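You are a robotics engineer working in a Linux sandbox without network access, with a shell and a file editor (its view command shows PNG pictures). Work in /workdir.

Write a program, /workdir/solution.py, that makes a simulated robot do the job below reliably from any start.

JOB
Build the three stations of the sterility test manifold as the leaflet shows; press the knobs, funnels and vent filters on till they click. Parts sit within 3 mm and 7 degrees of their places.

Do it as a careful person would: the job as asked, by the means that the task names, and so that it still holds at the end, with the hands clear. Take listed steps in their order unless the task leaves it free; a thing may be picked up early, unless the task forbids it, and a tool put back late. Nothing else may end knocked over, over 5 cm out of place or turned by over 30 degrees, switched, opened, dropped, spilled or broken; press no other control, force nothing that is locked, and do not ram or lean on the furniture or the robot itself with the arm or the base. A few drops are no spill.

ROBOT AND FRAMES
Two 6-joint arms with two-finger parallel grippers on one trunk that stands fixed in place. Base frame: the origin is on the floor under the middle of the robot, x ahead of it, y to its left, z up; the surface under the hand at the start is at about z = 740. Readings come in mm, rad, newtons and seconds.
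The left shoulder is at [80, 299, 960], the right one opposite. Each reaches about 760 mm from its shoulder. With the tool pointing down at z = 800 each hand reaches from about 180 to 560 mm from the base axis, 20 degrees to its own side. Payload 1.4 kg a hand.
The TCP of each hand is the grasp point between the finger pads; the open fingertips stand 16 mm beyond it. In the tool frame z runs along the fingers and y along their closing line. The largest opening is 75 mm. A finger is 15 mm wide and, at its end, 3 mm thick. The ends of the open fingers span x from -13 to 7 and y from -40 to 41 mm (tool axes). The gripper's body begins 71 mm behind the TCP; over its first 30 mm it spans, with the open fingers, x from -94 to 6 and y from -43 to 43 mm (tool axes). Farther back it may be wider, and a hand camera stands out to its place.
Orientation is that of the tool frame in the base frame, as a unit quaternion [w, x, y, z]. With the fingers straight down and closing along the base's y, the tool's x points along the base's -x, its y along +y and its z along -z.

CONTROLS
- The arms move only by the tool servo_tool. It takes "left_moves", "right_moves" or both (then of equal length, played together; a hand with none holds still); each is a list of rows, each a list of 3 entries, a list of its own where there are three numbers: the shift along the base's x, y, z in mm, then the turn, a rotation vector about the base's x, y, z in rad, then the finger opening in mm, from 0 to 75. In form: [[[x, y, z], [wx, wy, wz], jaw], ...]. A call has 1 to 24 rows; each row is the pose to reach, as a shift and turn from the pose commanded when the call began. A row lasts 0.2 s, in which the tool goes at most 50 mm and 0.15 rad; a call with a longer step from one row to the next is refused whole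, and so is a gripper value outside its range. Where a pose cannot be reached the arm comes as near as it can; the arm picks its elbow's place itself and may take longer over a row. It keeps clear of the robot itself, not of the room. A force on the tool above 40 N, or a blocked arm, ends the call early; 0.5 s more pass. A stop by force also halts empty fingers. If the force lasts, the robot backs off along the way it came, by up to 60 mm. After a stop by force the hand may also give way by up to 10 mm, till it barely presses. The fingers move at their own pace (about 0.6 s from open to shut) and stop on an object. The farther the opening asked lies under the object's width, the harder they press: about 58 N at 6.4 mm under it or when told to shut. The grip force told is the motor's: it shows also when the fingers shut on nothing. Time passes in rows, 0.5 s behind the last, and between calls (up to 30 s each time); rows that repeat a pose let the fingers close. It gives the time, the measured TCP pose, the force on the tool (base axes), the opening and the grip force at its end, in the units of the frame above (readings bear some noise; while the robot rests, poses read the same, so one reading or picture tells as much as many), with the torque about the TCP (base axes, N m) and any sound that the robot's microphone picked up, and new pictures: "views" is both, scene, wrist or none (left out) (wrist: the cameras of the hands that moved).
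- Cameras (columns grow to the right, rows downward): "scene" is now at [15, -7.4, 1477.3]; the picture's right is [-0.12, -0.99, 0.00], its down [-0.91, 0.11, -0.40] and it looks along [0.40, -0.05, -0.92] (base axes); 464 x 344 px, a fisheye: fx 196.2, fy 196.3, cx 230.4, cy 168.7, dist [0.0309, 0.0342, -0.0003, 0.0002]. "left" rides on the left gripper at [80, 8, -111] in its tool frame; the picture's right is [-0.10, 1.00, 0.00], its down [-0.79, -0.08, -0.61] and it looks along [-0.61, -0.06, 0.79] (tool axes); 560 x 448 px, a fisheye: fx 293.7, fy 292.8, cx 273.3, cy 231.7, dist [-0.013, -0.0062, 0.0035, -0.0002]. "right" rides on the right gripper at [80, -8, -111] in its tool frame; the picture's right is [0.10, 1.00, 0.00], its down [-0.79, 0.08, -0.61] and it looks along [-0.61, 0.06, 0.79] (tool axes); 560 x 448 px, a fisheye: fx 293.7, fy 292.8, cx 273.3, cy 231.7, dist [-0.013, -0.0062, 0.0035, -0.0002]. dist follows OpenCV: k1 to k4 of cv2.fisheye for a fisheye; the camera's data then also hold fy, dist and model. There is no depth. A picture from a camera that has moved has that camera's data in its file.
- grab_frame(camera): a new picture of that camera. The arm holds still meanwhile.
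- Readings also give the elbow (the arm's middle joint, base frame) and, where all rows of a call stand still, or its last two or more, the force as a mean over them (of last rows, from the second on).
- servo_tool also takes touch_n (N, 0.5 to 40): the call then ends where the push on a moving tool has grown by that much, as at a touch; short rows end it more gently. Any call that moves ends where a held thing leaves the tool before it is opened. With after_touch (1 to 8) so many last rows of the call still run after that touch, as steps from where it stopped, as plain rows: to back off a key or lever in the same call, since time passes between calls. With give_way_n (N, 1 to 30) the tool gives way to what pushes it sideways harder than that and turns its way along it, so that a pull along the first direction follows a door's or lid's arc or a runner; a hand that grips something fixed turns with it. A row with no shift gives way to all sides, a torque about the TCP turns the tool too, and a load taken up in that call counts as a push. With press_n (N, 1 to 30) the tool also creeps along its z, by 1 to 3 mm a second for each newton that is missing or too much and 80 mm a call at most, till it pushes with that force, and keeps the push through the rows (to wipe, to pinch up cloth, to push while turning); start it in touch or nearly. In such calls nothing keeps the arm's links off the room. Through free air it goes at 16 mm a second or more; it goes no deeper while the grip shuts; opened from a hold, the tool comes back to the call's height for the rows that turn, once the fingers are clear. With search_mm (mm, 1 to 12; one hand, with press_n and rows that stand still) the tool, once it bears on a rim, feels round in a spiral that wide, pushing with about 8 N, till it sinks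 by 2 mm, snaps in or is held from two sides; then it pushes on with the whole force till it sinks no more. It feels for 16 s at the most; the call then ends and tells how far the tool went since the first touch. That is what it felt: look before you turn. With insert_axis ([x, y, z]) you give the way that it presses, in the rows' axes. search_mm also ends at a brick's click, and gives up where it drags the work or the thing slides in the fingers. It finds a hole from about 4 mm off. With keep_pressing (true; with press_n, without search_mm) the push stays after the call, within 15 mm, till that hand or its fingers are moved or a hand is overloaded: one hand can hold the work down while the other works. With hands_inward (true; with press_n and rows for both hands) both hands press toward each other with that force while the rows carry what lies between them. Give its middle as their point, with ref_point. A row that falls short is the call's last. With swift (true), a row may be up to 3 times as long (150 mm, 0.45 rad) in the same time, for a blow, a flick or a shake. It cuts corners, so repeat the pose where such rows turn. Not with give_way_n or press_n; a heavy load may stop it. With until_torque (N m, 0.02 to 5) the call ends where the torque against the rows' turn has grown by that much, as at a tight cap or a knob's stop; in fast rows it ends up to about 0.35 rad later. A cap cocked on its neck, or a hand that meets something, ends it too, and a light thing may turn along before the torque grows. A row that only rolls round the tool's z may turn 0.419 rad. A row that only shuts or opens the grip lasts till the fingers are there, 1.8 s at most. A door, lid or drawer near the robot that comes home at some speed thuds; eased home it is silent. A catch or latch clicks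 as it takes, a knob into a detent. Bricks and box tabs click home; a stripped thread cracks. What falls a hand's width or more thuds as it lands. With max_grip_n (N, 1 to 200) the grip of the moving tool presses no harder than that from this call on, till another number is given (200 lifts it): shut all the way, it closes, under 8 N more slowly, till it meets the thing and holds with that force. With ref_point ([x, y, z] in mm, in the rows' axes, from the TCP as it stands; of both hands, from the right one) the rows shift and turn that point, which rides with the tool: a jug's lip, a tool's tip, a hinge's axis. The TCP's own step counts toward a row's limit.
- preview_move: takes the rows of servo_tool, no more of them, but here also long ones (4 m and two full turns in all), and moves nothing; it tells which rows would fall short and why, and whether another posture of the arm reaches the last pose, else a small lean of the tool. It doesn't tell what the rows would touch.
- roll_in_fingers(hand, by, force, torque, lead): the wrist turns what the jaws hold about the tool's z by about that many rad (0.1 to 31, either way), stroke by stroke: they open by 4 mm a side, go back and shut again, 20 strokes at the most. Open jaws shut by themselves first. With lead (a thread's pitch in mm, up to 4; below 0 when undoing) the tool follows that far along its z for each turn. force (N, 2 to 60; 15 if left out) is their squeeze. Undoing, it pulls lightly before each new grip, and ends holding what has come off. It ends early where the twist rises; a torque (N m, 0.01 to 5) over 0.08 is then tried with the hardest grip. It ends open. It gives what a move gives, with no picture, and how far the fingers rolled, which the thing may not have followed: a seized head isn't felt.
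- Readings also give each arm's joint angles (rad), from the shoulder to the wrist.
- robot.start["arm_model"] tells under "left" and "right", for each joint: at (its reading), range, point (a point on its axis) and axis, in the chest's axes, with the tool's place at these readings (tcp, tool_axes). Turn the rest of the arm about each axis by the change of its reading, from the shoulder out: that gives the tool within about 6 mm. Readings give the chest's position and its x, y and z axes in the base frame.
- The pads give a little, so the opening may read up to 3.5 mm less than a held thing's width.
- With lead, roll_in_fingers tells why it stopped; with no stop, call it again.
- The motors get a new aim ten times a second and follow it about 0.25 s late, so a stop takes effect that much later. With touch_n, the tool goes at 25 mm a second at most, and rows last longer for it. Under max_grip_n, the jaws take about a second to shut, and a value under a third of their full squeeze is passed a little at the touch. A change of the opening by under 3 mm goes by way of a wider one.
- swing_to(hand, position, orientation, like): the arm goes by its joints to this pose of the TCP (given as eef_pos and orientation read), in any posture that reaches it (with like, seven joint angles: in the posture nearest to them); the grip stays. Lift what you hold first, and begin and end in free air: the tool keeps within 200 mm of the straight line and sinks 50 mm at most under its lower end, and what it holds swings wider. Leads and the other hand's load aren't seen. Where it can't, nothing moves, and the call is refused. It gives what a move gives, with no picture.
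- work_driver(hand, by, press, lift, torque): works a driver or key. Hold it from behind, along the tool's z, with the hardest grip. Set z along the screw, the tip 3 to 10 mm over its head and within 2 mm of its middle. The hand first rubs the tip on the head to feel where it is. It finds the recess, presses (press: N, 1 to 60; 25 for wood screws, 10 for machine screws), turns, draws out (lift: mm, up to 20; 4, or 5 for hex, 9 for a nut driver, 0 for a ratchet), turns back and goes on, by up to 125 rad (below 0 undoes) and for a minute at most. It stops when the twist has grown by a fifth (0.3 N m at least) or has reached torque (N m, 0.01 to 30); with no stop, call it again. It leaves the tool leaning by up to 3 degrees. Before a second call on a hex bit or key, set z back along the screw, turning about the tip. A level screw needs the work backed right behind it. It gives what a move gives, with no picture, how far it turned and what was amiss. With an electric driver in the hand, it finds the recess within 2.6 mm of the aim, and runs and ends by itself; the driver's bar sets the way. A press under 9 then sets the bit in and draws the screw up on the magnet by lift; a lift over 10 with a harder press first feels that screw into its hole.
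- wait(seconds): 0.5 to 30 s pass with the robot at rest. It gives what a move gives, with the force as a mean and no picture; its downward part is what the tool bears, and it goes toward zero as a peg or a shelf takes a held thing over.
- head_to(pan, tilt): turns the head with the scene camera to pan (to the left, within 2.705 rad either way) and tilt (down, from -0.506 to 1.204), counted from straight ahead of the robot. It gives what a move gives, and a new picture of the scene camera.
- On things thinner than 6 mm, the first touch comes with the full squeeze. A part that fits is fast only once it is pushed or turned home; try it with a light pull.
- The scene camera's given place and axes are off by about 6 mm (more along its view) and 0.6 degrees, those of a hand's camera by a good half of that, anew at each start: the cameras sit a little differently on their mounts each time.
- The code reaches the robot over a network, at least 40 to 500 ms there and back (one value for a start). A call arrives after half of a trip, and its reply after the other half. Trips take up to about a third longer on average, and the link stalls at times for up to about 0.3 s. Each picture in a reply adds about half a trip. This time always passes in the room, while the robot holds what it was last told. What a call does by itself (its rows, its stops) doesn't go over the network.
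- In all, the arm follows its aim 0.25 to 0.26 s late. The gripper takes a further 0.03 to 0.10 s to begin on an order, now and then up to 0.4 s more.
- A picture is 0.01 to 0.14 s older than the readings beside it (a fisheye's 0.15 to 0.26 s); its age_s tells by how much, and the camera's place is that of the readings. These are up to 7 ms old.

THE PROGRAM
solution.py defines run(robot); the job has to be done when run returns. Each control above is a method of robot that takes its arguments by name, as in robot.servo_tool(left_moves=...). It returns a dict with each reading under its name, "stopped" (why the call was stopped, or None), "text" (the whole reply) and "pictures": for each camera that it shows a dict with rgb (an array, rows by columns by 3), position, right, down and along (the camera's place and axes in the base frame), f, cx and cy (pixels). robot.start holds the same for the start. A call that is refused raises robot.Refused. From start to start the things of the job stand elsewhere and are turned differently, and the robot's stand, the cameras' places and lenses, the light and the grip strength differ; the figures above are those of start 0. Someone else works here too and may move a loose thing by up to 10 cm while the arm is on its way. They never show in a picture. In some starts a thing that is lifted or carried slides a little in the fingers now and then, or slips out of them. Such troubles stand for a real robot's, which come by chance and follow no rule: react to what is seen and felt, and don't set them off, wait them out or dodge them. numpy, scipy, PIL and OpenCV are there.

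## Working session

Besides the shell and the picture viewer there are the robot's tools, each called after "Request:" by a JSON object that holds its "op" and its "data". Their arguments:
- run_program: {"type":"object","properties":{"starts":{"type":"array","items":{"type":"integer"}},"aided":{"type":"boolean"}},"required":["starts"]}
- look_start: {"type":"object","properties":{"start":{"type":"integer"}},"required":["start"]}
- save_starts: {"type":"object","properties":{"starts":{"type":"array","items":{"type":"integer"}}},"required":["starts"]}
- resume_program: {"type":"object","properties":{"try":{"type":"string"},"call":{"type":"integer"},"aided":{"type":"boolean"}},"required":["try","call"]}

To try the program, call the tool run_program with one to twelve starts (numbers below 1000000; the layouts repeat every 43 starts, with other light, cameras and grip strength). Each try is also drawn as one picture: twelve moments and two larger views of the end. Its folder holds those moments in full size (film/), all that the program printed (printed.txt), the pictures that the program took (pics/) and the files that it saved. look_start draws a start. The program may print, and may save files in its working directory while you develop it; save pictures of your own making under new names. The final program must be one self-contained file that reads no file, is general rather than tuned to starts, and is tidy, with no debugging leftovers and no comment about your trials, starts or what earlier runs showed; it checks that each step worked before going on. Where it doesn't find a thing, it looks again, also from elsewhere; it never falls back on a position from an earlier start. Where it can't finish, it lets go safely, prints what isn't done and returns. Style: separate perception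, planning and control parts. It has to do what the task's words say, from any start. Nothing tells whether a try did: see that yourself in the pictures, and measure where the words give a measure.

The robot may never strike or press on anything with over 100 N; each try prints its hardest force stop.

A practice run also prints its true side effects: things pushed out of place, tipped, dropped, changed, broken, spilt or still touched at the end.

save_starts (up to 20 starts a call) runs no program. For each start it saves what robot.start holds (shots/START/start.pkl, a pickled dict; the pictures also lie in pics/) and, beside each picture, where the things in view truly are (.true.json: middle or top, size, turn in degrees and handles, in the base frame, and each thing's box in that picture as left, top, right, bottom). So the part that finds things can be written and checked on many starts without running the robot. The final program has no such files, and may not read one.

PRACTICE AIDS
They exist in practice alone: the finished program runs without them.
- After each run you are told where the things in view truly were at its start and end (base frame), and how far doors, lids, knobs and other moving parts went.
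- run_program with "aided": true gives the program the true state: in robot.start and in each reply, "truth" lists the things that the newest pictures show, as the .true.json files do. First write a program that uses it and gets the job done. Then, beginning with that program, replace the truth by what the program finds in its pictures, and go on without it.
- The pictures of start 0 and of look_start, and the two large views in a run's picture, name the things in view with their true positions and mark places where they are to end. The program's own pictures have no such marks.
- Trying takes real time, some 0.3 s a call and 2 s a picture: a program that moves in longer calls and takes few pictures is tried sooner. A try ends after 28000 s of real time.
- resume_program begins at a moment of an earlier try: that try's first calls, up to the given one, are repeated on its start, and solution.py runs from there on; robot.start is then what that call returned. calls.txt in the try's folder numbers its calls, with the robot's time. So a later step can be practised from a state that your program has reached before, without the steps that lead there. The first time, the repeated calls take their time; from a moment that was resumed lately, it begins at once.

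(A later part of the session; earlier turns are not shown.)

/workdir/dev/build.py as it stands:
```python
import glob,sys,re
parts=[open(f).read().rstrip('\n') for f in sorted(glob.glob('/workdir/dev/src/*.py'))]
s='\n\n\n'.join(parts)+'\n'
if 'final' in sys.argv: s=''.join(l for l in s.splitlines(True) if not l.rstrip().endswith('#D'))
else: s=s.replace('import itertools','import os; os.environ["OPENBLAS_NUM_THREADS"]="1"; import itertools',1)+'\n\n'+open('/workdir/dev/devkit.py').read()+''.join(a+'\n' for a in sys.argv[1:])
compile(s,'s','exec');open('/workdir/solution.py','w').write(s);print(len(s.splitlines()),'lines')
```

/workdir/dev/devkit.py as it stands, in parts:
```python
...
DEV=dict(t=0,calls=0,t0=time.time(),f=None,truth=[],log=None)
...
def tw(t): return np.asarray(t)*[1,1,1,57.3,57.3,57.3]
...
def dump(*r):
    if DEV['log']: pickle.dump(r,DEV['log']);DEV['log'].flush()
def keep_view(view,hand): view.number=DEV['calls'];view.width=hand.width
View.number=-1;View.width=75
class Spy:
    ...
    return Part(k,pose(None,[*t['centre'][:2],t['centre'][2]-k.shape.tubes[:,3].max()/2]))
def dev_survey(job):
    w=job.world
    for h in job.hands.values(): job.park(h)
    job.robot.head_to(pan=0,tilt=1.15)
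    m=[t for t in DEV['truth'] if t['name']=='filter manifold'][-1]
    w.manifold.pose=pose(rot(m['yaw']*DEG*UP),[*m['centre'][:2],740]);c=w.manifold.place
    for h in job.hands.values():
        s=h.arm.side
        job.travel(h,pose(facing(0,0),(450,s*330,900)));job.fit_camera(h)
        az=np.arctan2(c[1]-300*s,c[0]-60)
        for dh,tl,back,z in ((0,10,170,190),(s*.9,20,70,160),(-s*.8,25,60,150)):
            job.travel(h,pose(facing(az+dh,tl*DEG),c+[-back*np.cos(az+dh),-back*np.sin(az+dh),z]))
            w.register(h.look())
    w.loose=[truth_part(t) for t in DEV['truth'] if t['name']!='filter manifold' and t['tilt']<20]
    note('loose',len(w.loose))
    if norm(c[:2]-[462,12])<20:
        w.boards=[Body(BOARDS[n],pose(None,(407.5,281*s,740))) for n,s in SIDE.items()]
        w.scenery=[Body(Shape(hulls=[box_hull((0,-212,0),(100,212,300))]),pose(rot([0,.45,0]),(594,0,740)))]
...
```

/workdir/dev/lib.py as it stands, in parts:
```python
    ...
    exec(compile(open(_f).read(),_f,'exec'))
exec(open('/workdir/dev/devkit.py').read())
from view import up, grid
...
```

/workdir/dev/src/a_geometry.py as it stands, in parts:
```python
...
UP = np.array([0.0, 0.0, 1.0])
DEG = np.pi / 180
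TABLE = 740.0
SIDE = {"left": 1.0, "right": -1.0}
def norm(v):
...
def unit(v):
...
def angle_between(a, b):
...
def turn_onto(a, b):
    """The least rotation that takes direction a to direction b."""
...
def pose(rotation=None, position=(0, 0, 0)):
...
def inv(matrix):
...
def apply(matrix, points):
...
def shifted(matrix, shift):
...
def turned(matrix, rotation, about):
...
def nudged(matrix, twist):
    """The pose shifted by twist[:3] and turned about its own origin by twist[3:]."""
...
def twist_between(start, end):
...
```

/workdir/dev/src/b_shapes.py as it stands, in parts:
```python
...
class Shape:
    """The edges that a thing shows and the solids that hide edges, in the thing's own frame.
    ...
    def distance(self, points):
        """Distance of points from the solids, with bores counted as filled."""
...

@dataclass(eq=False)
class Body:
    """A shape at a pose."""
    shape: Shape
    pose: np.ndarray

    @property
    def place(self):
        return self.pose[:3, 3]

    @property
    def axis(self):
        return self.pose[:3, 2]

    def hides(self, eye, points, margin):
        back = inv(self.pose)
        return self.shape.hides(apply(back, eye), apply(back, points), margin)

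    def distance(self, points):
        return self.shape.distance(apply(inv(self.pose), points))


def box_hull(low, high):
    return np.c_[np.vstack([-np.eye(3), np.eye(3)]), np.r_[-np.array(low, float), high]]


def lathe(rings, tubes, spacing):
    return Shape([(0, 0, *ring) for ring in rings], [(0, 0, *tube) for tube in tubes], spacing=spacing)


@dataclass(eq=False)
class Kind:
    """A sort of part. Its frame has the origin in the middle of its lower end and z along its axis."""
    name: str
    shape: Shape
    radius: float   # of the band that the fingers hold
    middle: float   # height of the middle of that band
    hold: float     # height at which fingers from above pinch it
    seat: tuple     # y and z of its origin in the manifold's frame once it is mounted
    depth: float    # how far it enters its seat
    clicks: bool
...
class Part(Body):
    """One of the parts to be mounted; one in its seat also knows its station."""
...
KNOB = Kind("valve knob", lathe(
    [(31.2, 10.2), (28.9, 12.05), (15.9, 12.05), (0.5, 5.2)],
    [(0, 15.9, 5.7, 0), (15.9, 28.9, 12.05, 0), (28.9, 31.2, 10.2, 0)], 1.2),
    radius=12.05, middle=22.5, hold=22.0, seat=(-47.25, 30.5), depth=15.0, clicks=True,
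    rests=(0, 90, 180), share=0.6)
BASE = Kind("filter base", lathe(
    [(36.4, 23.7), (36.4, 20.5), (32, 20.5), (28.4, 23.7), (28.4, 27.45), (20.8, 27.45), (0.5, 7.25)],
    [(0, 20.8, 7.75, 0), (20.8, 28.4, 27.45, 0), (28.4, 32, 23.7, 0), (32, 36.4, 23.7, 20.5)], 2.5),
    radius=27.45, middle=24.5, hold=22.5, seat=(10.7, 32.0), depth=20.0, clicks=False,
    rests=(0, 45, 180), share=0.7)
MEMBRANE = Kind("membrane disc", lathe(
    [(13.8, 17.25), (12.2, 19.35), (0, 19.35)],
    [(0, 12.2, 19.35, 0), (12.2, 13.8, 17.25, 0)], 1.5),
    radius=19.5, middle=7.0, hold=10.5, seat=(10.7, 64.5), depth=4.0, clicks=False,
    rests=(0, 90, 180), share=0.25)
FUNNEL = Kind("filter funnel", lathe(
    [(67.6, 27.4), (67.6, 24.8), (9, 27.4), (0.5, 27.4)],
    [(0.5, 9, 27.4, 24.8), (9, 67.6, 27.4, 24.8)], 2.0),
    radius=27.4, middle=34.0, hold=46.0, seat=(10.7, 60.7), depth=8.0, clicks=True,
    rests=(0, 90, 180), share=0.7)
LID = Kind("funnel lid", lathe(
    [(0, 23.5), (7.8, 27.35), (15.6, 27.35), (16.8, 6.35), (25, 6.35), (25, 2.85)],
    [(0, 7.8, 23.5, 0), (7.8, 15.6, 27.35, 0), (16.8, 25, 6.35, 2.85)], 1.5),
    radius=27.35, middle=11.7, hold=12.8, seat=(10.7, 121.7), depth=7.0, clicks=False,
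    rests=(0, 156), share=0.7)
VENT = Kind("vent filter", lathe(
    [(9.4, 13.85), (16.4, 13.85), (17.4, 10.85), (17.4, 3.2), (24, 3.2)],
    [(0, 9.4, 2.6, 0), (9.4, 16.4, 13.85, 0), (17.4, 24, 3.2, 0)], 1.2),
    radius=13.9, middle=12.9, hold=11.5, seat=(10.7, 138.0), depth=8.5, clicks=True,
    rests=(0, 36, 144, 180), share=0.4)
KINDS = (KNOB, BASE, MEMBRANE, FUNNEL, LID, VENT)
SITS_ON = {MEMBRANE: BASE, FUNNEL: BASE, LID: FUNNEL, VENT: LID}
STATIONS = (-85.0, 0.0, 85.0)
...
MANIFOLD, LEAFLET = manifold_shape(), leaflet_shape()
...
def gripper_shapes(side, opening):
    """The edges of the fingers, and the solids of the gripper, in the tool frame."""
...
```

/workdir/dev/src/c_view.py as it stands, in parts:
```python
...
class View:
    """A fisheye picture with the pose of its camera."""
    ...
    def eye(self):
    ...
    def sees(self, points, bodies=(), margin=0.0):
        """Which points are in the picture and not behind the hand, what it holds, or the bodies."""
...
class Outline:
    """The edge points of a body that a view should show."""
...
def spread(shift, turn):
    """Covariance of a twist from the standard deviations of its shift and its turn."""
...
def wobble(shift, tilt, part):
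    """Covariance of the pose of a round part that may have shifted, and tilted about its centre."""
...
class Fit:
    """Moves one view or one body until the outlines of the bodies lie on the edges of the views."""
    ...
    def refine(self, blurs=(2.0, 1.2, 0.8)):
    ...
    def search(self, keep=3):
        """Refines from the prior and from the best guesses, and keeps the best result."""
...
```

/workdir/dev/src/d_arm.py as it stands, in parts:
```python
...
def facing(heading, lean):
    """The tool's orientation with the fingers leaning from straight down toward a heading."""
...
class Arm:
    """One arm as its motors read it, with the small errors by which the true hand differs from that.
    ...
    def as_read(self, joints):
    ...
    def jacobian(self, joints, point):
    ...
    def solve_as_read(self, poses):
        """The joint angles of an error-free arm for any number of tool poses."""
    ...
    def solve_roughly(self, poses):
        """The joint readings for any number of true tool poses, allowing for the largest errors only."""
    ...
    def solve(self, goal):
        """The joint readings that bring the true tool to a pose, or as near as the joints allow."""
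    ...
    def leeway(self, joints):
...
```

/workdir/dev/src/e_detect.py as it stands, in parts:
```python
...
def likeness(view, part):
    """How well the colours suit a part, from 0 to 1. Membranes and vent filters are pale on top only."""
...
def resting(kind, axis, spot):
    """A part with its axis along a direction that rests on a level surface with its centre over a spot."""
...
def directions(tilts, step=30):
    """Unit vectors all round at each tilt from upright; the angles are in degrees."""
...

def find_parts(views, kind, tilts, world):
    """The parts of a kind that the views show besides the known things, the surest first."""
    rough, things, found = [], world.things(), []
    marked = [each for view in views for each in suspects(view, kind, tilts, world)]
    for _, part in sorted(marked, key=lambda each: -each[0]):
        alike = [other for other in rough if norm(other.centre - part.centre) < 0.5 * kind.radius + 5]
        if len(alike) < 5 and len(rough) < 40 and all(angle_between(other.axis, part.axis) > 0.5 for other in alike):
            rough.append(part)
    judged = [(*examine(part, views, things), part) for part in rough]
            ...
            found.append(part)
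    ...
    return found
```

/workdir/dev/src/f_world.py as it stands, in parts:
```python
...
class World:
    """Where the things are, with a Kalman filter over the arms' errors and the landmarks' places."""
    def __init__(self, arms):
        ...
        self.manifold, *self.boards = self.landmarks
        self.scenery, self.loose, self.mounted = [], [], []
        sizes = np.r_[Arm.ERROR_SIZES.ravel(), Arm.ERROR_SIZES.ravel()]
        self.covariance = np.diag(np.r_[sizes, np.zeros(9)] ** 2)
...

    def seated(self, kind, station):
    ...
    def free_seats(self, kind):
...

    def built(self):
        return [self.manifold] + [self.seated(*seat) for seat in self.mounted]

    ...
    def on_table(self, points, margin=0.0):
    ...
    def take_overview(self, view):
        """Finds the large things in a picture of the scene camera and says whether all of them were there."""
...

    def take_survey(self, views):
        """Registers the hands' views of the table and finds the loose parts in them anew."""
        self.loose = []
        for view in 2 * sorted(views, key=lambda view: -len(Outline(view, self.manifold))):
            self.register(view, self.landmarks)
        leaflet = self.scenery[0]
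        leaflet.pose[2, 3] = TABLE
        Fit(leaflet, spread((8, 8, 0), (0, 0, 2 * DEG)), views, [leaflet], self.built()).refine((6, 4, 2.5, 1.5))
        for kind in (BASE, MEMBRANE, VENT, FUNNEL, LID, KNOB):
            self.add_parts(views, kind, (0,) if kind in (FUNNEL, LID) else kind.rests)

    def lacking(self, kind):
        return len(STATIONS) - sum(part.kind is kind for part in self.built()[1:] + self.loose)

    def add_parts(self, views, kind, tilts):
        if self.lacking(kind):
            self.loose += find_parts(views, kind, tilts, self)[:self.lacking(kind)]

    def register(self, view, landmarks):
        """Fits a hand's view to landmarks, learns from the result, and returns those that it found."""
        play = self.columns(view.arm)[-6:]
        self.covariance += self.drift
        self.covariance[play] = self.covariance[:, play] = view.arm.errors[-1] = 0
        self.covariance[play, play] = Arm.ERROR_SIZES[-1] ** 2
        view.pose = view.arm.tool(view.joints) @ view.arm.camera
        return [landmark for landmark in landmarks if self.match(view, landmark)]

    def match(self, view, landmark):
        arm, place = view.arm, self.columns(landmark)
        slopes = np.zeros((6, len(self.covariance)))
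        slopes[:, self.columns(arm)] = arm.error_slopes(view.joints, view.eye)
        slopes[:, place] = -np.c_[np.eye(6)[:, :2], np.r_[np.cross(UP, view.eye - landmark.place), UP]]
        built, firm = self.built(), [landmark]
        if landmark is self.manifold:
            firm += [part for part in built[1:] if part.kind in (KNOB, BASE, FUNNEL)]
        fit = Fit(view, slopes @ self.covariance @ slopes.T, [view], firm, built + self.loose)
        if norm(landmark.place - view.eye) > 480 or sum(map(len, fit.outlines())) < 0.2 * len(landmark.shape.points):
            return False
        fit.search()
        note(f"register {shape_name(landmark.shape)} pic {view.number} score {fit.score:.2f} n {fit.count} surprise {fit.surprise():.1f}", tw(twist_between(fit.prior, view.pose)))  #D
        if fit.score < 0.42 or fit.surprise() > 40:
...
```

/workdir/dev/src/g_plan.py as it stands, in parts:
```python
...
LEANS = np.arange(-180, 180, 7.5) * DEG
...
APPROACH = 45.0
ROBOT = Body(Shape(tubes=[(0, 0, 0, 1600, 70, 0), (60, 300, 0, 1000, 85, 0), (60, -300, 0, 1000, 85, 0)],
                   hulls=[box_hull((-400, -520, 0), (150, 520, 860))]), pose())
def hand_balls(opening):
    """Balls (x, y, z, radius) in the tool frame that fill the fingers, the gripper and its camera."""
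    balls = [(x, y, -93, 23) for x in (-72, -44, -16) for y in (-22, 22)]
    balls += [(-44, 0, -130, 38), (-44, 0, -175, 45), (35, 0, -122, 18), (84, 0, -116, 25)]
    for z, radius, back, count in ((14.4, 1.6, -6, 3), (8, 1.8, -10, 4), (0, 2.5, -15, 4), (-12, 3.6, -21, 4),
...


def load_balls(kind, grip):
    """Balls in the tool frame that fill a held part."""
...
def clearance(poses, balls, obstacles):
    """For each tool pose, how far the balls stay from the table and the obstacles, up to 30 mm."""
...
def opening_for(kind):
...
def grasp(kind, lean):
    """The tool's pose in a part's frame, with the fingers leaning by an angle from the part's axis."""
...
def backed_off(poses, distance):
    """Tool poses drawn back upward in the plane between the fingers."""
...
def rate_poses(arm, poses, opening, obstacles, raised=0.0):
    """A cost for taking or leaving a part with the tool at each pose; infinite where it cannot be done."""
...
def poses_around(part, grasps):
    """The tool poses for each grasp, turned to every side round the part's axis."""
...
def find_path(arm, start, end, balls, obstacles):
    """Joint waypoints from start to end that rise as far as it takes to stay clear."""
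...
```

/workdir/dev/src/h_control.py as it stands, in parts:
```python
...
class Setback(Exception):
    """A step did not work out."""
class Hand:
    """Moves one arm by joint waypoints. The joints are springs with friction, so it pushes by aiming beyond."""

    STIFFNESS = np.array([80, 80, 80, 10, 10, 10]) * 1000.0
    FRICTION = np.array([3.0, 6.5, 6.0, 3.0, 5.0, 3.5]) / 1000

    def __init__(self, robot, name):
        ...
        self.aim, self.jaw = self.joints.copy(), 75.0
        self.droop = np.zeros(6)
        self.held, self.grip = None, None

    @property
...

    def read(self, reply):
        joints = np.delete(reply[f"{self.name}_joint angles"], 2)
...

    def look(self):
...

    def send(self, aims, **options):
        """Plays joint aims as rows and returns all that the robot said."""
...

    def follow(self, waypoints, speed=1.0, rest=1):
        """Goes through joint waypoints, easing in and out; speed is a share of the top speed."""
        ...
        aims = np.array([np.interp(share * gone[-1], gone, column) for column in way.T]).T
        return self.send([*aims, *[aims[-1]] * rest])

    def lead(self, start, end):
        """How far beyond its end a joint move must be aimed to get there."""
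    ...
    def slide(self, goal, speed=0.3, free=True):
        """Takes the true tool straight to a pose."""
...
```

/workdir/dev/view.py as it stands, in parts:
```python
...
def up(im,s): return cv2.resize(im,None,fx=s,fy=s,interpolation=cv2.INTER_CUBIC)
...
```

```bash
cd /workdir/dev && python3 - <<'E'
f='src/b_shapes.py';s=open(f).read()
s=s.replace("middle=7.0, hold=10.5","middle=7.0, hold=11.5").replace("middle=11.7, hold=12.8","middle=11.7, hold=13.8")
open(f,'w').write(s)

f='src/e_detect.py';s=open(f).read()
s=s.replace('''def find_parts(views, kind, tilts, world):
    """The parts of a kind that the views show besides the known things, the surest first."""
    rough, things, found = [], world.things(), []''','''def find_parts(views, kind, tilts, world, hints=()):
    """The parts of a kind that the views show besides the known things, the surest first."""
    rough, things, found = list(hints), world.things(), []''')
s+='''

def refit(view, part, things, shift, tilt):
    """Fits a part that may have shifted and tilted by so much to a close view."""
    fit = Fit(part, wobble(shift, tilt, part), [view], [part], things).search()
    note(f"  refit {part.kind.name} pic {view.number} score {fit.score:.2f} like {likeness(view, part):.2f} n {fit.count} tilt {part.tilt / DEG:.1f}", part.place, tw(twist_between(fit.prior, part.pose)))  #D
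    return fit


def fit_camera(view, opening):
    """Finds how a hand's camera sits from where it sees the fingers, and says whether it saw them."""
    arm, screens = view.arm, view.screens
    view.pose, view.screens = arm.camera, []
    fit = Fit(view, spread(3, 0.3 * DEG), [view], [Body(gripper_shapes(arm.side, opening)[0], pose())]).search()
    note("fingers", arm.name, round(fit.score, 2), tw(twist_between(fit.prior, view.pose)))  #D
    if fit.score > 0.55:
        arm.camera = view.pose
    view.pose, view.screens = arm.tool(view.joints) @ arm.camera, screens
    return fit.score > 0.55


def fit_held(view, kind, grip, slip, things):
    """Fits a held part that may have slid between the pads by so much."""
    tool = view.pose @ inv(view.arm.camera)
    part, lever = Part(kind, tool @ grip), np.eye(6)
    lever[:3, 3:] = np.cross(np.eye(3), -kind.hold * part.axis).T
    axes = lever @ np.kron(np.eye(2), tool[:3, :3])
    covariance = axes @ spread((slip, 0.4, slip), np.array([0.5 + slip / 4, 2.5 * slip, 0.7]) * DEG) @ axes.T
    fit = Fit(part, covariance, [view], [part], things).search()
    note(f"  held pic {view.number} score {fit.score:.2f} n {fit.count} in tool", tw(np.kron(np.eye(2), tool[:3, :3]).T @ twist_between(fit.prior, part.pose)))  #D
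    return fit
'''
open(f,'w').write(s)

f='src/f_world.py';s=open(f).read()
s=s.replace("self.scenery, self.loose, self.mounted = [], [], []\n","self.scenery, self.loose, self.mounted, self.stale = [], [], [], True\n")
a=s.index('    def take_survey');b=s.index('    def register')
s=s[:a]+'''    def take_survey(self, views):
        """Registers the hands' views of the table and finds the loose parts in them anew."""
        self.loose, self.stale = [], False
        for view in 2 * sorted(views, key=lambda view: -len(Outline(view, self.manifold))):
            self.register(view, self.landmarks)
        leaflet = self.scenery[0]
        leaflet.pose[2, 3] = TABLE
        Fit(leaflet, spread((8, 8, 0), (0, 0, 2 * DEG)), views, [leaflet], self.built()).refine((6, 4, 2.5, 1.5))
        searches = [(BASE, BASE.rests), (MEMBRANE, MEMBRANE.rests), (VENT, VENT.rests), (FUNNEL, (0,)), (LID, (0,)),
                    (KNOB, KNOB.rests), (FUNNEL, FUNNEL.rests), (LID, LID.rests)]
        for kind, tilts in searches:
            if self.lacking(kind):
                self.loose += find_parts(views, kind, tilts, self)[:self.lacking(kind)]

    def lacking(self, kind):
        return len(STATIONS) - sum(part.kind is kind for part in self.built()[1:] + self.loose)

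    def review(self, view, target):
        """Fits a target and the loose parts round it anew to a close view, and looks for those that are gone."""
        self.register(view, self.landmarks)
        for part in [part for part in self.loose if norm(part.centre - target.centre) < 120]:
            others = [other for other in self.built() + self.loose if other is not part]
            if part is not target and view.sees(apply(part.pose, part.shape.points), others).mean() < 0.85:
                continue
            fit = refit(view, part, self.things(), (5, 5, 3), 7 * DEG)
            if fit.score * likeness(view, part) < (0.48 if part is target else 0.36):
                self.loose.remove(part)
                found = find_parts([view], part.kind, part.kind.rests, self, [part])[:1]
                self.loose += found
                self.stale |= not found

    def sighted(self, view, kind, station):
        """A part as it sits once mounted, going by where the view shows the part under it."""
        seat = self.seated(kind, station)
        if kind in SITS_ON:
            built = self.built()
            support = built[1 + self.mounted.index((SITS_ON[kind], station))]
            fit = refit(view, support, built, (1.2, 1.2, 0.6), 0.6 * DEG)
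            seat.pose = support.pose @ inv(fit.prior) @ seat.pose
        return seat

    def inspect(self, view, kind, station):
        """The part that a view shows at a seat, if any, and whether it sits home."""
        seat = self.sighted(view, kind, station)
        part = Part(kind, seat.pose)
        others = [thing for thing, place in zip(self.built(), [None, *self.mounted]) if place != (kind, station)]
        if refit(view, part, others, 2, 3 * DEG).score * likeness(view, part) < 0.38:
            return None, False
        return part, norm(part.centre - seat.centre) < 2.2 and angle_between(part.axis, seat.axis) < 4 * DEG

'''+s[b:]
s=s.replace('''    def built(self):''','''    def next_kind(self):
        return next((kind for kind in KINDS if self.free_seats(kind)), None)

    def built(self):''')
open(f,'w').write(s)

f='src/g_plan.py';s=open(f).read()
s=s.replace("(-44, 0, -175, 45), ","(-44, 0, -175, 45), (-44, 0, -240, 45), ")
a=s.index('@dataclass\nclass Transfer')
s=s[:a]+'''@dataclass
class Choice:
    """A way to take a part, or to leave the held one as that part stands: the arm and the tool's pose."""
    cost: float = np.inf
    arm: Arm = None
    part: Part = None
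    tool: np.ndarray = None


def cheapest(choices):
    return min([Choice(), *choices], key=lambda choice: choice.cost)


class Planner:
    """Chooses how to get parts to their seats, by way of stops on the table where one grasp will not do."""

    REGRIP = 4.0
    STOPS = np.array([(290, 0), (500, 0), (300, 200), (300, -200), (420, 420), (420, -420)])

    def __init__(self, world):
        self.world, self.dice = world, np.random.default_rng(0)
        self.vary(0)

    def vary(self, amount):
        """Likes and dislikes grasps at random, so that one that failed is not tried again and again."""
        self.whims = self.dice.uniform(0, amount, (len(self.world.arms), len(LEANS)))

    def obstacles(self, without=None):
        return [ROBOT] + [body for body in self.world.things() if body is not without]

    def lookout(self, arm, x, y, z, heading, lean):
        """The joint angles for the nearest free pose to one from which to look, or None."""
        wanted = pose(facing(arm.side * heading * DEG, lean * DEG), (x, arm.side * y, z))
        shifts = sorted(itertools.product((0, -30, -60, -90, -130, -170, 40), (0, 50 * arm.side), (0, 30, 60)), key=norm)
        poses = np.array([shifted(wanted, shift) for shift in shifts])
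        free = (arm.leeway(arm.solve_roughly(poses)) > 0.02) & (clearance(poses, hand_balls(75), self.obstacles()) >= 28)
        return arm.solve(poses[free.argmax()]) if free.any() else None

    def best_sides(self, arm, part, grasps, without=None, near=None):
        """For each grasp, the cost and the tool pose of the best side from which to come at a part."""
        poses = poses_around(part, grasps)
        costs = rate_poses(arm, poses, opening_for(part.kind), self.obstacles(without), 0 if part.station is None else 5)
        if near is not None:
            costs += 2 * np.minimum(norm(arm.solve_roughly(backed_off(poses, APPROACH)) - near), 1)
        return costs.min(1), poses[np.arange(len(grasps)), costs.argmin(1)]

    def stops(self, kind, without):
        """The ways in which a part can be laid on the bare table."""
        spots = np.array(list(itertools.product(range(220, 620, 15), range(-480, 481, 15), [TABLE])))
        room = np.min([body.distance(spots + 3 * UP) for body in self.obstacles(without)], axis=0) - kind.radius
        crowding = np.where((room > 15) & self.world.on_table(spots, 50), 300 * np.exp(-room.clip(0) / 25), 1e4)
        chosen = {(crowding + norm(spots[:, :2] - stop)).argmin() for stop in self.STOPS}
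        axes = directions([tilt for tilt in kind.rests if tilt <= 90], 45)
        return [resting(kind, axis, spots[k]) for k in chosen if crowding[k] < 1e4 for axis in axes]

    def prospects(self, kind, stops, without):
        """The cost that is left for a part held by each arm in each grasp, and for one that lies at each stop."""
        grasps = [grasp(kind, lean) for lean in LEANS]
        costs = np.array([[self.best_sides(arm, part, grasps, without)[0] for arm in self.world.arms]
                          for part in stops + self.world.free_seats(kind)])
        at_stops, left = costs[:len(stops)], np.zeros(0)
        onward = 1.5 * costs[len(stops):].min(0) + 0.5 * ((LEANS - 15 * DEG) / (30 * DEG)).clip(-2, 2) ** 2
        for _ in range(3 if stops else 0):
            left = self.REGRIP + (at_stops + onward).min((1, 2))
            onward = np.minimum(onward, (at_stops + left[:, None, None]).min(0))
        return onward, left

    def picking(self, parts, arms, near=None):
        """The best way to take one of the parts."""
        kind, without = parts[0].kind, parts[0] if len(parts) == 1 else None
        grasps = [grasp(kind, lean) for lean in LEANS]
        takes = [(arm, part, *self.best_sides(arm, part, grasps, part, near)) for arm in arms for part in parts]

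        def best(stops):
            onward, choices = self.prospects(kind, stops, without)[0] + self.whims, []
            for arm, part, costs, poses in takes:
                total = costs + onward[self.world.arms.index(arm)]
                choices.append(Choice(total.min(), arm, part, poses[total.argmin()]))
            return cheapest(choices)

        direct, least = best([]), min(costs.min() for _, _, costs, _ in takes)
        return direct if direct.cost <= least + self.REGRIP + 2 else best(self.stops(kind, without))

    def placing(self, arm, grip, ends, near=None):
        """The best way to leave a held part at one of the ends, which come with the cost that is left there."""
        sides = [self.best_sides(arm, end, [inv(grip)], near=near) for end, _ in ends]
        return cheapest(Choice(costs[0] * (1 if end.station is None else 1.5) + left, arm, end, poses[0])
                        for (end, left), (costs, poses) in zip(ends, sides))

    def delivery(self, arm, kind, grip, to_seat):
        """The best way to bring a held part to a seat or else to a stop."""
        direct = self.placing(arm, grip, [(seat, 0) for seat in self.world.free_seats(kind) if to_seat])
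        if direct.cost < self.REGRIP + 3:
            return direct
        stops = self.stops(kind, None)
        left = np.minimum(self.prospects(kind, stops, None)[1], 100) + 1
        return cheapest([direct, self.placing(arm, grip, list(zip(stops, left)))])
'''
open(f,'w').write(s)

f='src/h_control.py';s=open(f).read()
s=s.replace("FRICTION = np.array([3.0, 6.5, 6.0, 3.0, 5.0, 3.5]) / 1000","FRICTION = np.array([2.5, 7.0, 3.0, 1.5, 3.5, 3.0]) / 1000")
s=s.replace('''        self.droop = np.zeros(6)
        self.held, self.grip = None, None
''','''        self.held, self.grip, self.clicked, self.calibrated = None, None, False, False
''')
a=s.index('    def send');b=s.index('    def follow');c=s.index('    def lead')
s=s[:a]+'''    def holds(self, kind):
        return -5 < self.width - 2 * kind.radius < 2

    def send(self, aims):
        """Plays joint aims as rows."""
        while aims:
            start, rows, last = self.arm.as_read(self.aim), [], np.zeros(6)
            for aim in aims[:24]:
                twist = twist_between(start, self.arm.as_read(aim))
                if rows and norm(twist[3:] - last[3:]) > 0.148:
                    break
                rows.append([twist[:3].tolist(), twist[3:].tolist(), float(self.jaw)])
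                last = twist
            reply = self.robot.servo_tool(**{f"{self.name}_moves": rows})
            dump("move", self.name, self.joints, self.aim, aims[:len(rows)], sys._getframe(2).f_code.co_name)  #D
            self.read(reply)
            dump("moved", self.joints)  #D
            self.aim, aims = aims[len(rows) - 1], aims[len(rows):]
            self.clicked |= any(sound in str(reply.get("heard")) for sound in ("snap", "click"))
            if reply["stopped"] or any("out of reach" in key for key in reply):
                self.read(self.robot.wait(seconds=0.5))
                self.aim = self.joints.copy()
                raise Setback(f"the {self.name} arm stopped: {reply['stopped'] or 'out of reach'}")

'''+s[b:c].replace("return self.send(","self.send(")+'''    def slide(self, goal, speed=0.4):
        """Takes the true tool straight to a pose."""
        start, twist = self.tool, twist_between(self.tool, goal)
        way = [self.arm.solve(nudged(start, share * twist)) for share in np.linspace(0, 1, int(norm(twist[:3]) / 8) + 2)[1:]]
        self.follow([end + self.FRICTION * np.tanh((end - self.joints) / 0.002) for end in way], speed)

    def creep(self, point, places, speed):
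        """Takes a point of the hand through places that lie on in the way it was going.

        The aim keeps the lead it has and the last two joints keep still, so that friction and play cancel out.
        """
        local, joints, way = apply(inv(self.tool), point), self.joints.copy(), []
        for start, end in zip([point, *places], places):
            for place in np.linspace(start, end, int(norm(end - start) / 6) + 2)[1:]:
                for _ in range(2):
                    now = apply(self.arm.tool(joints), local)
                    slopes = np.vstack([self.arm.jacobian(joints, now)[:3, :4], (0, 1, 1, 1)])
                    joints[:4] += np.linalg.solve(slopes, np.r_[place - now, 0]).clip(-0.1, 0.1)
                way.append(self.aim + joints - self.joints)
        self.follow(way, speed)

    def press(self, point, force):
        """Pushes down with a force at a point of the hand."""
        self.follow([self.joints - force * self.arm.jacobian(self.joints, point)[2] / self.STIFFNESS], 0.4)

    def set_jaw(self, opening):
        self.jaw = opening
        self.send([self.aim] * 2)
'''
open(f,'w').write(s)
E
cat > src/i_job.py <<'E'
# ======================================================================================
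# Control: the job
# ======================================================================================

# Tool poses from which the left hand looks over its half of the table: x, y, z, heading, lean.
LOOKOUTS = ((280, 470, 950, 10, -5), (280, 150, 950, -15, -5), (430, 120, 920, -20, 10), (480, 230, 920, -95, 0),
            (460, 420, 920, 85, 0), (450, 400, 900, 5, 15))
OTHER_LOOKOUTS = ((300, 520, 900, 120, 0), (500, 520, 900, 45, 20), (580, 300, 900, 0, 25), (540, 80, 900, -60, 15),
                  (330, 60, 900, -130, 0), (270, 300, 900, -60, -10))


def aligned(tool, part, goal):
    """The tool pose that puts a part, held as it is, onto the goal with the least turn."""
    return shifted(turned(tool, turn_onto(part.axis, goal.axis), part.place), goal.place - part.place)


def descent(arm, place, height):
    """Where a way down onto a place passes a height. It slants a little, so that the shoulder never turns back."""
    return height * (UP + 0.2 * unit(np.cross(arm.side * UP, place - arm.links[0])))


class Job:
    """Mounts the parts in the leaflet's order."""

    def __init__(self, robot):
        self.robot = robot
        self.hands = {name: Hand(robot, name) for name in SIDE}
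        self.world = World([hand.arm for hand in self.hands.values()])
        self.planner = Planner(self.world)
        self.tries = 0

    def route(self, hand, end):
        balls = hand_balls(max(hand.jaw, hand.width))
        if hand.held:
            balls = np.vstack([balls, load_balls(hand.held, hand.grip)])
        hand.follow(find_path(hand.arm, hand.joints, end, balls, self.planner.obstacles())[1:], 0.7 if hand.held else 1.0)

    def park(self, *hands):
        for hand in hands:
            side = hand.arm.side
            end = hand.arm.solve_as_read(pose(facing(side * 50 * DEG, 0), (270, side * 540, 980)))
            if np.abs(hand.joints - end).max() > 0.1:
                self.route(hand, end)

    def travel(self, hand, end):
        self.park(*(other for other in self.hands.values() if other is not hand))
        self.route(hand, end)

    def overview(self):
        self.park(*self.hands.values())
        for pan, tilt in ((0, 1.1), (0.3, 0.95), (-0.3, 1.2)):
            if self.world.take_overview(View(self.robot.head_to(pan=pan, tilt=tilt)["pictures"]["scene"])):
                return
        raise Setback("the manifold, a board or the leaflet is not to be seen")

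    def survey(self):
        self.overview()
        views = []
        for lookouts in (LOOKOUTS, OTHER_LOOKOUTS):
            for hand, lookout in itertools.product(self.hands.values(), lookouts):
                joints, hand.jaw = self.planner.lookout(hand.arm, *lookout), 75
                if joints is not None:
                    self.travel(hand, joints)
                    views.append(hand.look())
                    hand.calibrated = hand.calibrated or fit_camera(views[-1], hand.width)
            self.world.take_survey(views)
            keep_world(self.world)  #D
            if not any(map(self.world.lacking, KINDS)):
                break

    def fetch(self, kind):
        """Picks up a part of a kind, after a close look at it."""
        parts, arms, near = [part for part in self.world.loose if part.kind is kind], self.world.arms, None
        for _ in range(4):
            choice = self.planner.picking(parts, arms, near) if parts else Choice()
            if choice.cost == np.inf:
                self.world.stale |= near is None
                raise Setback(f"no {kind.name} can be taken as things stand")
            note("===== fetch" if near is None else "  replan", kind.name, round(choice.cost, 1), choice.arm.name, choice.part.place, choice.arm.solve(choice.tool))  #D
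            hand, over = self.hands[choice.arm.name], choice.arm.solve(backed_off(choice.tool, APPROACH))
            if near is not None and np.abs(over - near).max() < 0.25:
                return self.take(hand, choice)
            hand.jaw = opening_for(kind)
            self.travel(hand, over)
            self.world.review(hand.look(), choice.part)
            parts = [part for part in self.world.loose if part.kind is kind and norm(part.centre - choice.part.centre) < 20]
            arms, near = [hand.arm], hand.joints
            if self.world.stale or not parts:
                raise Setback(f"things have moved round the {kind.name}")
        raise Setback(f"found no steady way to take the {kind.name}")

    def take(self, hand, choice):
        part, kind = choice.part, choice.part.kind
        hand.slide(backed_off(choice.tool, APPROACH - 10), 0.6)
        hand.slide(backed_off(choice.tool, 12))
        centre = part.centre
        if refit(hand.look(), part, self.world.things(), 2, 1.5 * DEG).score < 0.33:
            raise Setback(f"the {kind.name} has moved")
        hand.creep(hand.tool[:3, 3], [choice.tool[:3, 3] + part.centre - centre], 0.2)
        note("  take miss", hand.tool[:3, 3] - (choice.tool[:3, 3] + part.centre - centre))  #D
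        hand.set_jaw(0)
        note("  closed", hand.width, 2 * kind.radius)  #D
        if not hand.holds(kind):
            self.release(hand, kind)
            raise Setback(f"the {kind.name} was not gripped")
        held = Part(kind, inv(hand.tool) @ part.pose)
        squared = turned(held.pose, turn_onto(held.axis, held.axis * [1, 0, 1]), held.centre)
        hand.held, hand.grip, hand.clicked = kind, shifted(squared, held.centre * [0, -1, 0]), False
        self.world.loose.remove(part)
        self.tries = 0
        hand.slide(shifted(hand.tool, 35 * UP))

    def release(self, hand, kind):
        hand.held = None
        hand.set_jaw(opening_for(kind) - 3)
        hand.slide(backed_off(hand.tool, APPROACH))

    def sight(self, hand, landmarks, slip=1.0):
        """Takes a picture while carrying; returns it, the held part as it is seen, and the landmarks found."""
        view = hand.look()
        found = self.world.register(view, landmarks)
        screen = view.screens.pop()
        for reach in (slip, 7.0):
            fit = fit_held(view, hand.held, hand.grip, reach, self.world.built())
            if fit.score > 0.42:
                break
        else:
            raise Setback(f"the {hand.held.name} is not to be seen in the fingers")
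        hand.grip, screen.pose = inv(hand.tool) @ fit.free.pose, inv(view.pose) @ fit.free.pose
        view.screens.append(screen)
        return view, fit.free, found

    def sight_seat(self, hand, station, slip=1.0):
        """Takes a picture over a seat and returns the held part as it is and as it should end up."""
        view, part, found = self.sight(hand, [self.world.manifold], slip)
        if not found:
            hand.slide(shifted(hand.tool, 20 * UP))
            self.overview()
            raise Setback("the manifold is not where it was")
        return part, self.world.sighted(view, hand.held, station)

    def deliver(self, hand, to_seat):
        choice = self.planner.delivery(hand.arm, hand.held, hand.grip, to_seat)
        if choice.cost == np.inf:
            raise Setback(f"found no place to leave the {hand.held.name}")
        note("===== deliver", round(choice.cost, 1), choice.part.station, choice.part.place, choice.arm.solve(choice.tool), "slant", round(angle_between(-choice.tool[:3, 2], UP) / DEG))  #D
        if choice.part.station is None:
            self.set_down(hand, choice)
        else:
            self.mount(hand, choice)

    def set_down(self, hand, choice):
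        goal = choice.part
        self.travel(hand, hand.arm.solve(shifted(choice.tool, APPROACH * UP)))
        _, part, _ = self.sight(hand, self.world.landmarks, 2.5)
        down = aligned(hand.tool, part, goal)
        hand.slide(shifted(down, 15 * UP))
        hand.creep(hand.tool[:3, 3], [down[:3, 3] - 4 * UP], 0.15)
        hand.follow([hand.joints])
        self.world.loose.append(goal)
        self.release(hand, goal.kind)

    def mount(self, hand, choice):
        kind, station = hand.held, choice.part.station
        self.travel(hand, hand.arm.solve(shifted(choice.tool, kind.depth * UP + descent(hand.arm, choice.part.place, 40))))
        part, seat = self.sight_seat(hand, station, 2.5)
        if angle_between(part.axis, seat.axis) > 12 * DEG:
            raise Setback(f"the {kind.name} has turned in the fingers")
        for _ in range(4):
            if self.insert(hand, part, seat):
                break
            hand.slide(shifted(hand.tool, kind.depth * UP), 0.2)
            hand.slide(shifted(hand.tool, descent(hand.arm, seat.place, 25) - kind.depth * UP * 0.8))
            part, seat = self.sight_seat(hand, station, 2)
        else:
            raise Setback(f"the {kind.name} does not go home")
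        self.release(hand, kind)
        view = hand.look()
        self.world.register(view, [self.world.manifold])
        part, home = self.world.inspect(view, kind, station)
        note("  CHECK", kind.name, "home", home, "clicked", hand.clicked)  #D
        if home or (kind.clicks and hand.clicked):
            self.world.mounted.append((kind, station))
            return
        self.world.loose += [part] if part else []
        self.world.stale |= not part
        raise Setback(f"the {kind.name} does not sit right")

    def insert(self, hand, part, seat):
        """Comes down on the seat in stages, pushes the part home, and says whether it went."""
        kind, rim = part.kind, part.kind.depth * UP
        hand.slide(shifted(aligned(hand.tool, part, seat), rim + descent(hand.arm, seat.place, 15)), 0.3)
        part, seat = self.sight_seat(hand, seat.station)
        note("  stage1 off", polar(hand, part.place - seat.place - rim - descent(hand.arm, seat.place, 15)), "tilt", round(angle_between(part.axis, seat.axis) / DEG, 1))  #D
        hand.creep(part.place, [seat.place + rim + descent(hand.arm, seat.place, 3.5)], 0.15)
        part, seat = self.sight_seat(hand, seat.station)
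        note("  stage2 off", polar(hand, part.place - seat.place - rim - descent(hand.arm, seat.place, 3.5)), "tilt", round(angle_between(part.axis, seat.axis) / DEG, 1))  #D
        if norm((part.place - seat.place)[:2]) > 2.5 or angle_between(part.axis, seat.axis) > 3 * DEG:
            return False
        hand.creep(part.place, [seat.place + rim + 0.5 * UP, seat.place + rim - 5 * UP], 0.07)
        note("  entered", polar(hand, hand.load - seat.place), "of", kind.depth, "force", force_of(hand))  #D
        if (hand.load - seat.place)[2] > kind.depth - 2.2:
            hand.press(hand.load, 4)
            note("  NUDGED", polar(hand, hand.load - seat.place))  #D
            hand.follow([hand.joints])
            part, seat = self.sight_seat(hand, seat.station)
            note("  ON RIM?", polar(hand, part.place - seat.place))  #D
            if (part.place - seat.place)[2] > kind.depth - 2:
                return False
        hand.creep(hand.load, [np.r_[hand.load[:2], seat.place[2] - 2]], 0.15)
        note("  slid", polar(hand, hand.load - seat.place), "force", force_of(hand))  #D
        for force in (8, 14, 20, 26) if kind.clicks else (4,):
            if not (kind.clicks and hand.clicked):
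                hand.press(hand.load, force)
                note("  pressed", force, polar(hand, hand.load - seat.place), "force", force_of(hand))  #D
        height = (hand.load - seat.place)[2]
        hand.follow([hand.joints], 0.6)
        return hand.clicked if kind.clicks else height < 1.5

    def step(self):
        """Does the next thing that is to be done."""
        for hand in self.hands.values():
            if hand.held and not hand.holds(hand.held):
                kind, hand.held, self.world.stale = hand.held, None, True
                raise Setback(f"the {kind.name} has slipped out")
            if hand.held:
                self.tries += 1
                return self.deliver(hand, to_seat=self.tries <= 3)
        return self.survey() if self.world.stale else self.fetch(self.world.next_kind())

    def attempt(self, action, *arguments):
        try:
            action(*arguments)
        except (Setback, self.robot.Refused) as setback:
            print(setback)
            note("SETBACK", setback)  #D
            return False
        return True

    def run(self):
        steps = setbacks = 0
        while self.world.next_kind() and steps < 30 and setbacks < 10 and dev_go_on():
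            count = len(self.world.mounted)
            setbacks += not self.attempt(self.step)
            steps, setbacks = (0, 0) if len(self.world.mounted) > count else (steps + 1, setbacks)
            self.planner.vary(max(0, setbacks - 1))
        for hand in self.hands.values():
            if hand.held:
                self.attempt(self.deliver, hand, False)
            self.attempt(self.park, hand)
        for kind, (number, station) in itertools.product(KINDS, enumerate(STATIONS, 1)):
            if (kind, station) not in self.world.mounted:
                print(f"not done: the {kind.name} of station {number}")


def run(robot):
    robot = Spy(robot)  #D
    Job(robot).run()
E
python3 - <<'E'
f='/workdir/dev/src/h_control.py';s=open(f).read()
s=s.replace('''    def read(self''','''    @property
    def load(self):
        """Where the lower end of the held part is."""
        return (self.tool @ self.grip)[:3, 3]

    def read(self''')
open(f,'w').write(s)
f='/workdir/dev/src/i_job.py';s=open(f).read()
s=s.replace(" and dev_go_on():\n",":\n            if not dev_go_on(): break  #D\n")
open(f,'w').write(s)
f='/workdir/dev/devkit.py';s=open(f).read()
s=s[:s.index('def dev_survey')]+'''
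DEV['limit']=1500
def dev_go_on(): return DEV['t']<DEV['limit']
def keep_view(view,hand): view.number=DEV['calls'];view.width=hand.width;dump('view',view.number,hand.name,hand.joints,hand.width)
def world_state(w): return ([(a.errors.copy(),a.camera) for a in w.arms],[b.pose for b in w.landmarks],[(b.shape.hulls,b.pose) for b in w.scenery],[(p.kind.name,p.pose) for p in w.loose],[(k.name,s) for k,s in w.mounted])
def keep_world(w): dump('world',DEV['calls'],world_state(w))
def polar(hand,v):
    r=unit((hand.tool[:3,3]-hand.arm.links[0])*[1,1,0]);return np.array([v@r,v@np.cross(hand.arm.side*UP,r),v[2]])
def force_of(self):
    torques=(self.aim-self.joints)*self.STIFFNESS;weights=1/(self.FRICTION*self.STIFFNESS+150)
    slopes=self.arm.jacobian(self.joints,apply(self.tool,(0,0,15)))[:3].T
    return np.linalg.lstsq(slopes*weights[:,None],torques*weights,rcond=None)[0].round(1)
_step=Job.step
def _kept(self): keep_world(self.world);return _step(self)
Job.step=_kept
'''
s=s.replace("def keep_view(view,hand): view.number=DEV['calls'];view.width=hand.width\n","",1)
open(f,'w').write(s)
E
cat >> lib.py <<'E'
KN={k.name:k for k in KINDS}
def make_world(state):
    A,B,S,P,*M=state;arms={n:Arm(n) for n in SIDE};w=World(list(arms.values()))
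    for a,x in zip(w.arms,A): a.errors,a.camera=x
    for b,p in zip(w.landmarks,B): b.pose=p
    w.scenery=[Body(Shape(hulls=h) if k else LEAFLET,p) for k,(h,p) in enumerate(S)];w.loose=[Part(KN[n],p) for n,p in P];w.mounted=[(KN[n],s) for n,s in (M[0] if M else [])]
    return w,arms
E
cat > p1.py <<'E'
exec(open('lib.py').read())
_n=note
def note(*a):
    if 'no clear' in str(a[0]): print('[NOPATH %.0f]'%a[1],end='')
def simulate(w):
    P=Planner(w);J={a:a.solve_as_read(pose(facing(a.side*50*DEG,0),(270,a.side*540,980))) for a in w.arms}
    for n in range(30):
        kind=w.next_kind()
        if not kind: break
        parts=[p for p in w.loose if p.kind is kind];c=P.picking(parts,w.arms) if parts else Choice()
        if c.cost==np.inf:
            print(f'\n  STUCK {kind.name}',[(p.centre.round(),round(p.tilt/DEG)) for p in parts]);
            if parts: w.loose.remove(parts[0])
            w.mounted.append((kind,w.free_seats(kind)[0].station));continue
        a=c.arm;j=a.solve(backed_off(c.tool,APPROACH));find_path(a,J[a],j,hand_balls(opening_for(kind)),P.obstacles())
        grip=inv(c.tool)@c.part.pose;w.loose.remove(c.part);d=P.delivery(a,kind,grip,True)
        if d.cost==np.inf: print('NOPLACE');break
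        J[a]=a.solve(shifted(d.tool,(40+kind.depth)*UP));find_path(a,a.solve(shifted(c.tool,35*UP)),J[a],np.vstack([hand_balls(2*kind.radius),load_balls(kind,grip)]),P.obstacles())
        sl=lambda t:round(angle_between(-t[:3,2],UP)/DEG)
        print(f"{kind.name.split()[-1 if kind is not VENT else 0][:2]}{a.name[0].upper()}{c.cost:.0f}"+(f"(t{c.part.tilt/DEG:.0f} s{sl(c.tool)}>{sl(d.tool)})" if c.cost>4 else '')+('' if d.part.station is not None else f'STOP{d.part.centre[:2].round()}t{d.part.tilt/DEG:.0f}'),end=' ')
        if d.part.station is None: w.loose.append(d.part)
        else: w.mounted.append((kind,d.part.station))
if __name__=='__main__':
  for s in sys.argv[1:]:
    t0=time.time();print('start',s,end=': ');simulate(make_world(pickle.load(open(f'/tmp/world{s}.pkl','rb')))[0]);print(round(time.time()-t0),'s')
E
(python3 p1.py 1 4 6 8 12 15 > /tmp/o1.txt 2>&1 &  python3 p1.py 16 17 18 20 23 27 > /tmp/o2.txt 2>&1; wait); cat /tmp/o1.txt /tmp/o2.txt
```

```text
start 1: knR1 knR1 knL6(t3 s42>45) baL1 baL1 baL3 diL2 diR3 diL3 fuR0 fuR0 fuR1 liR1 liR2 liR3 veR2 veR2 veR3 4 s
start 4: knR1 knL1 knL11(t97 s44>53) baL0 baR1 baL1 diL2 diL2 diR3 fuR0 fuR1 fuR1 liR1 liL1 liR1 veR1 veR2 veR10(t35 s34>32)STOP[265.  -0.]t36 veR2 10 s
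start 6: knL1 knR1 knR2 baL0 baL1 baL2 diL2 diR2 diL2 fuR0 fuR1 fuR4(t0 s30>30) liR1 liR1 liR2 veR2 veR3 veR4(t2 s14>15) 6 s
start 8: knL1 knL1 knL1 baL0 baL0 baL1 diL2 diL2 diL2 fuR0 fuR1 fuR4 liR1 liR1 liR4 veR1 veR2 veR4(t34 s12>23) 5 s
start 12: knL1 knL1 knL19(t178 s43>45)STOP[340. 480.]t90 knL7(t90 s45>45) baL0 baL1 baL1 diL2 diL3 diL5(t2 s35>38) fuR0 fuR2 fuR3 liR2 liR2 liR3 veR2 veL2 veR2 7 s
start 15: knL1 knL1 knL4 baL0 baL1 baR4 diR2 diL2 diL2 fuR0 fuR0 fuR0 liR1 liR1 liR4 veR1 veR2 veR4 5 s
start 16: knL1 knR1 knL13(t91 s5>4)STOP[415. 450.]t90 knL7(t90 s45>45) baL0 baL1 baL6(t45 s22>23)STOP[325.  90.]t45 baL1 diL2 diL2 diL3 fuR0 fuR0 fuR1 liR1 liR2 liR2 veR1 veR2 veR5(t34 s12>23) 10 s
start 17: knL1 knL1 knL1 baL1 baL1 
  STUCK filter base [(array([773., 445., 766.]), 3)]
diL2 diL2 
  STUCK membrane disc [(array([748., 308., 748.]), 2)]
fuL0 fuR1 fuL3 liR4 liR6(t0 s45>45) liR7(t0 s8>7)STOP[355.  75.]t0 liL2 veL2 veR3 veR7(t5 s49>45) 4 s
start 18: knR1 knL1 knL2 baL1 baR1 baL4 diR2 diL2 diL4 fuR0 fuR0 fuR1 liR2 liR2 liR3 veR2 veR2 veR3 4 s
start 20: knR1 knR1 knL1 baL1 baL2 baL6(t4 s42>45) diR2 diL2 diL4 fuR0 fuR1 fuR1 liR2 liR2 liR3 veR2 veR2 veR6(t18 s8>15) 4 s
start 23: knL1 knL1 knL2 baL0 baL0 baL2 diL2 diL2 diL2 fuR0 fuR1 fuR4(t0 s22>23) liR1 liR2 liL2 veR2 veR2 veL4 5 s
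start 27: knL1 knL1 knL1 baL1 baL1 baL5(t1 s44>45) diL2 diL2 diL2 fuR1 fuR1 fuR4 liR2 liR2 liR7(t5 s47>45) veR2 veR3 veL5(t9 s43>37) 4 s
```

```bash
cd /workdir/dev && python3 build.py && python3 - <<'E'
import json,glob,numpy as np
for s in range(30):
    T=[]
    for f in glob.glob(f'/workdir/shots/{s}/pics/*.true.json'):
        d=json.load(open(f));d=d if isinstance(d,list) else d.get('things',d)
        for t in d:
            if not any(t['name']==o['name'] and np.linalg.norm(np.subtract(t['centre'],o['centre']))<10 for o in T): T.append(t)
    far=sorted([(round(np.hypot(t['centre'][0]-60,abs(t['centre'][1])-300)),t['name'],t['centre'][:2],t.get('tilt')) for t in T if t['name']!='filter manifold'],reverse=True)
    print(s,len(T),[f for f in far if f[0]>640 or f[0]<150],[ (f[1],f[3]) for f in far if f[3]>20])
E
```

```text
1649 lines
0 16 [] []
1 16 [] [('filter base', 45)]
2 16 [] []
3 16 [(128, 'membrane disc', [188.0, 293.0], 0)] []
4 16 [] [('valve knob', 90), ('vent filter', 36)]
5 16 [] []
6 16 [(136, 'filter funnel', [196.0, -290.0], 0)] [('filter base', 45)]
7 16 [(660, 'vent filter', [691.0, -494.0], 0)] []
8 16 [(143, 'filter funnel', [203.0, -307.0], 0)] [('vent filter', 36)]
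9 16 [] []
10 16 [] []
11 16 [] []
12 16 [] [('valve knob', 180)]
13 16 [] []
14 16 [] []
15 16 [(138, 'vent filter', [190.0, -254.0], 0), (132, 'valve knob', [192.0, 303.0], 0)] [('filter base', 45)]
16 16 [] [('filter base', 45), ('valve knob', 90), ('vent filter', 36)]
17 16 [(725, 'filter base', [772.0, 439.0], 0), (686, 'membrane disc', [746.0, 302.0], 0)] []
18 16 [] [('filter base', 45)]
19 16 [] []
20 16 [] [('vent filter', 36)]
21 16 [(689, 'membrane disc', [742.0, 398.0], 0)] []
22 16 [(665, 'valve knob', [725.0, 314.0], 0)] []
23 16 [(137, 'filter funnel', [196.0, -283.0], 0)] []
24 16 [(145, 'membrane disc', [205.0, 302.0], 0)] []
25 16 [] []
26 16 [] []
27 16 [] []
28 16 [] []
29 16 [] []
```

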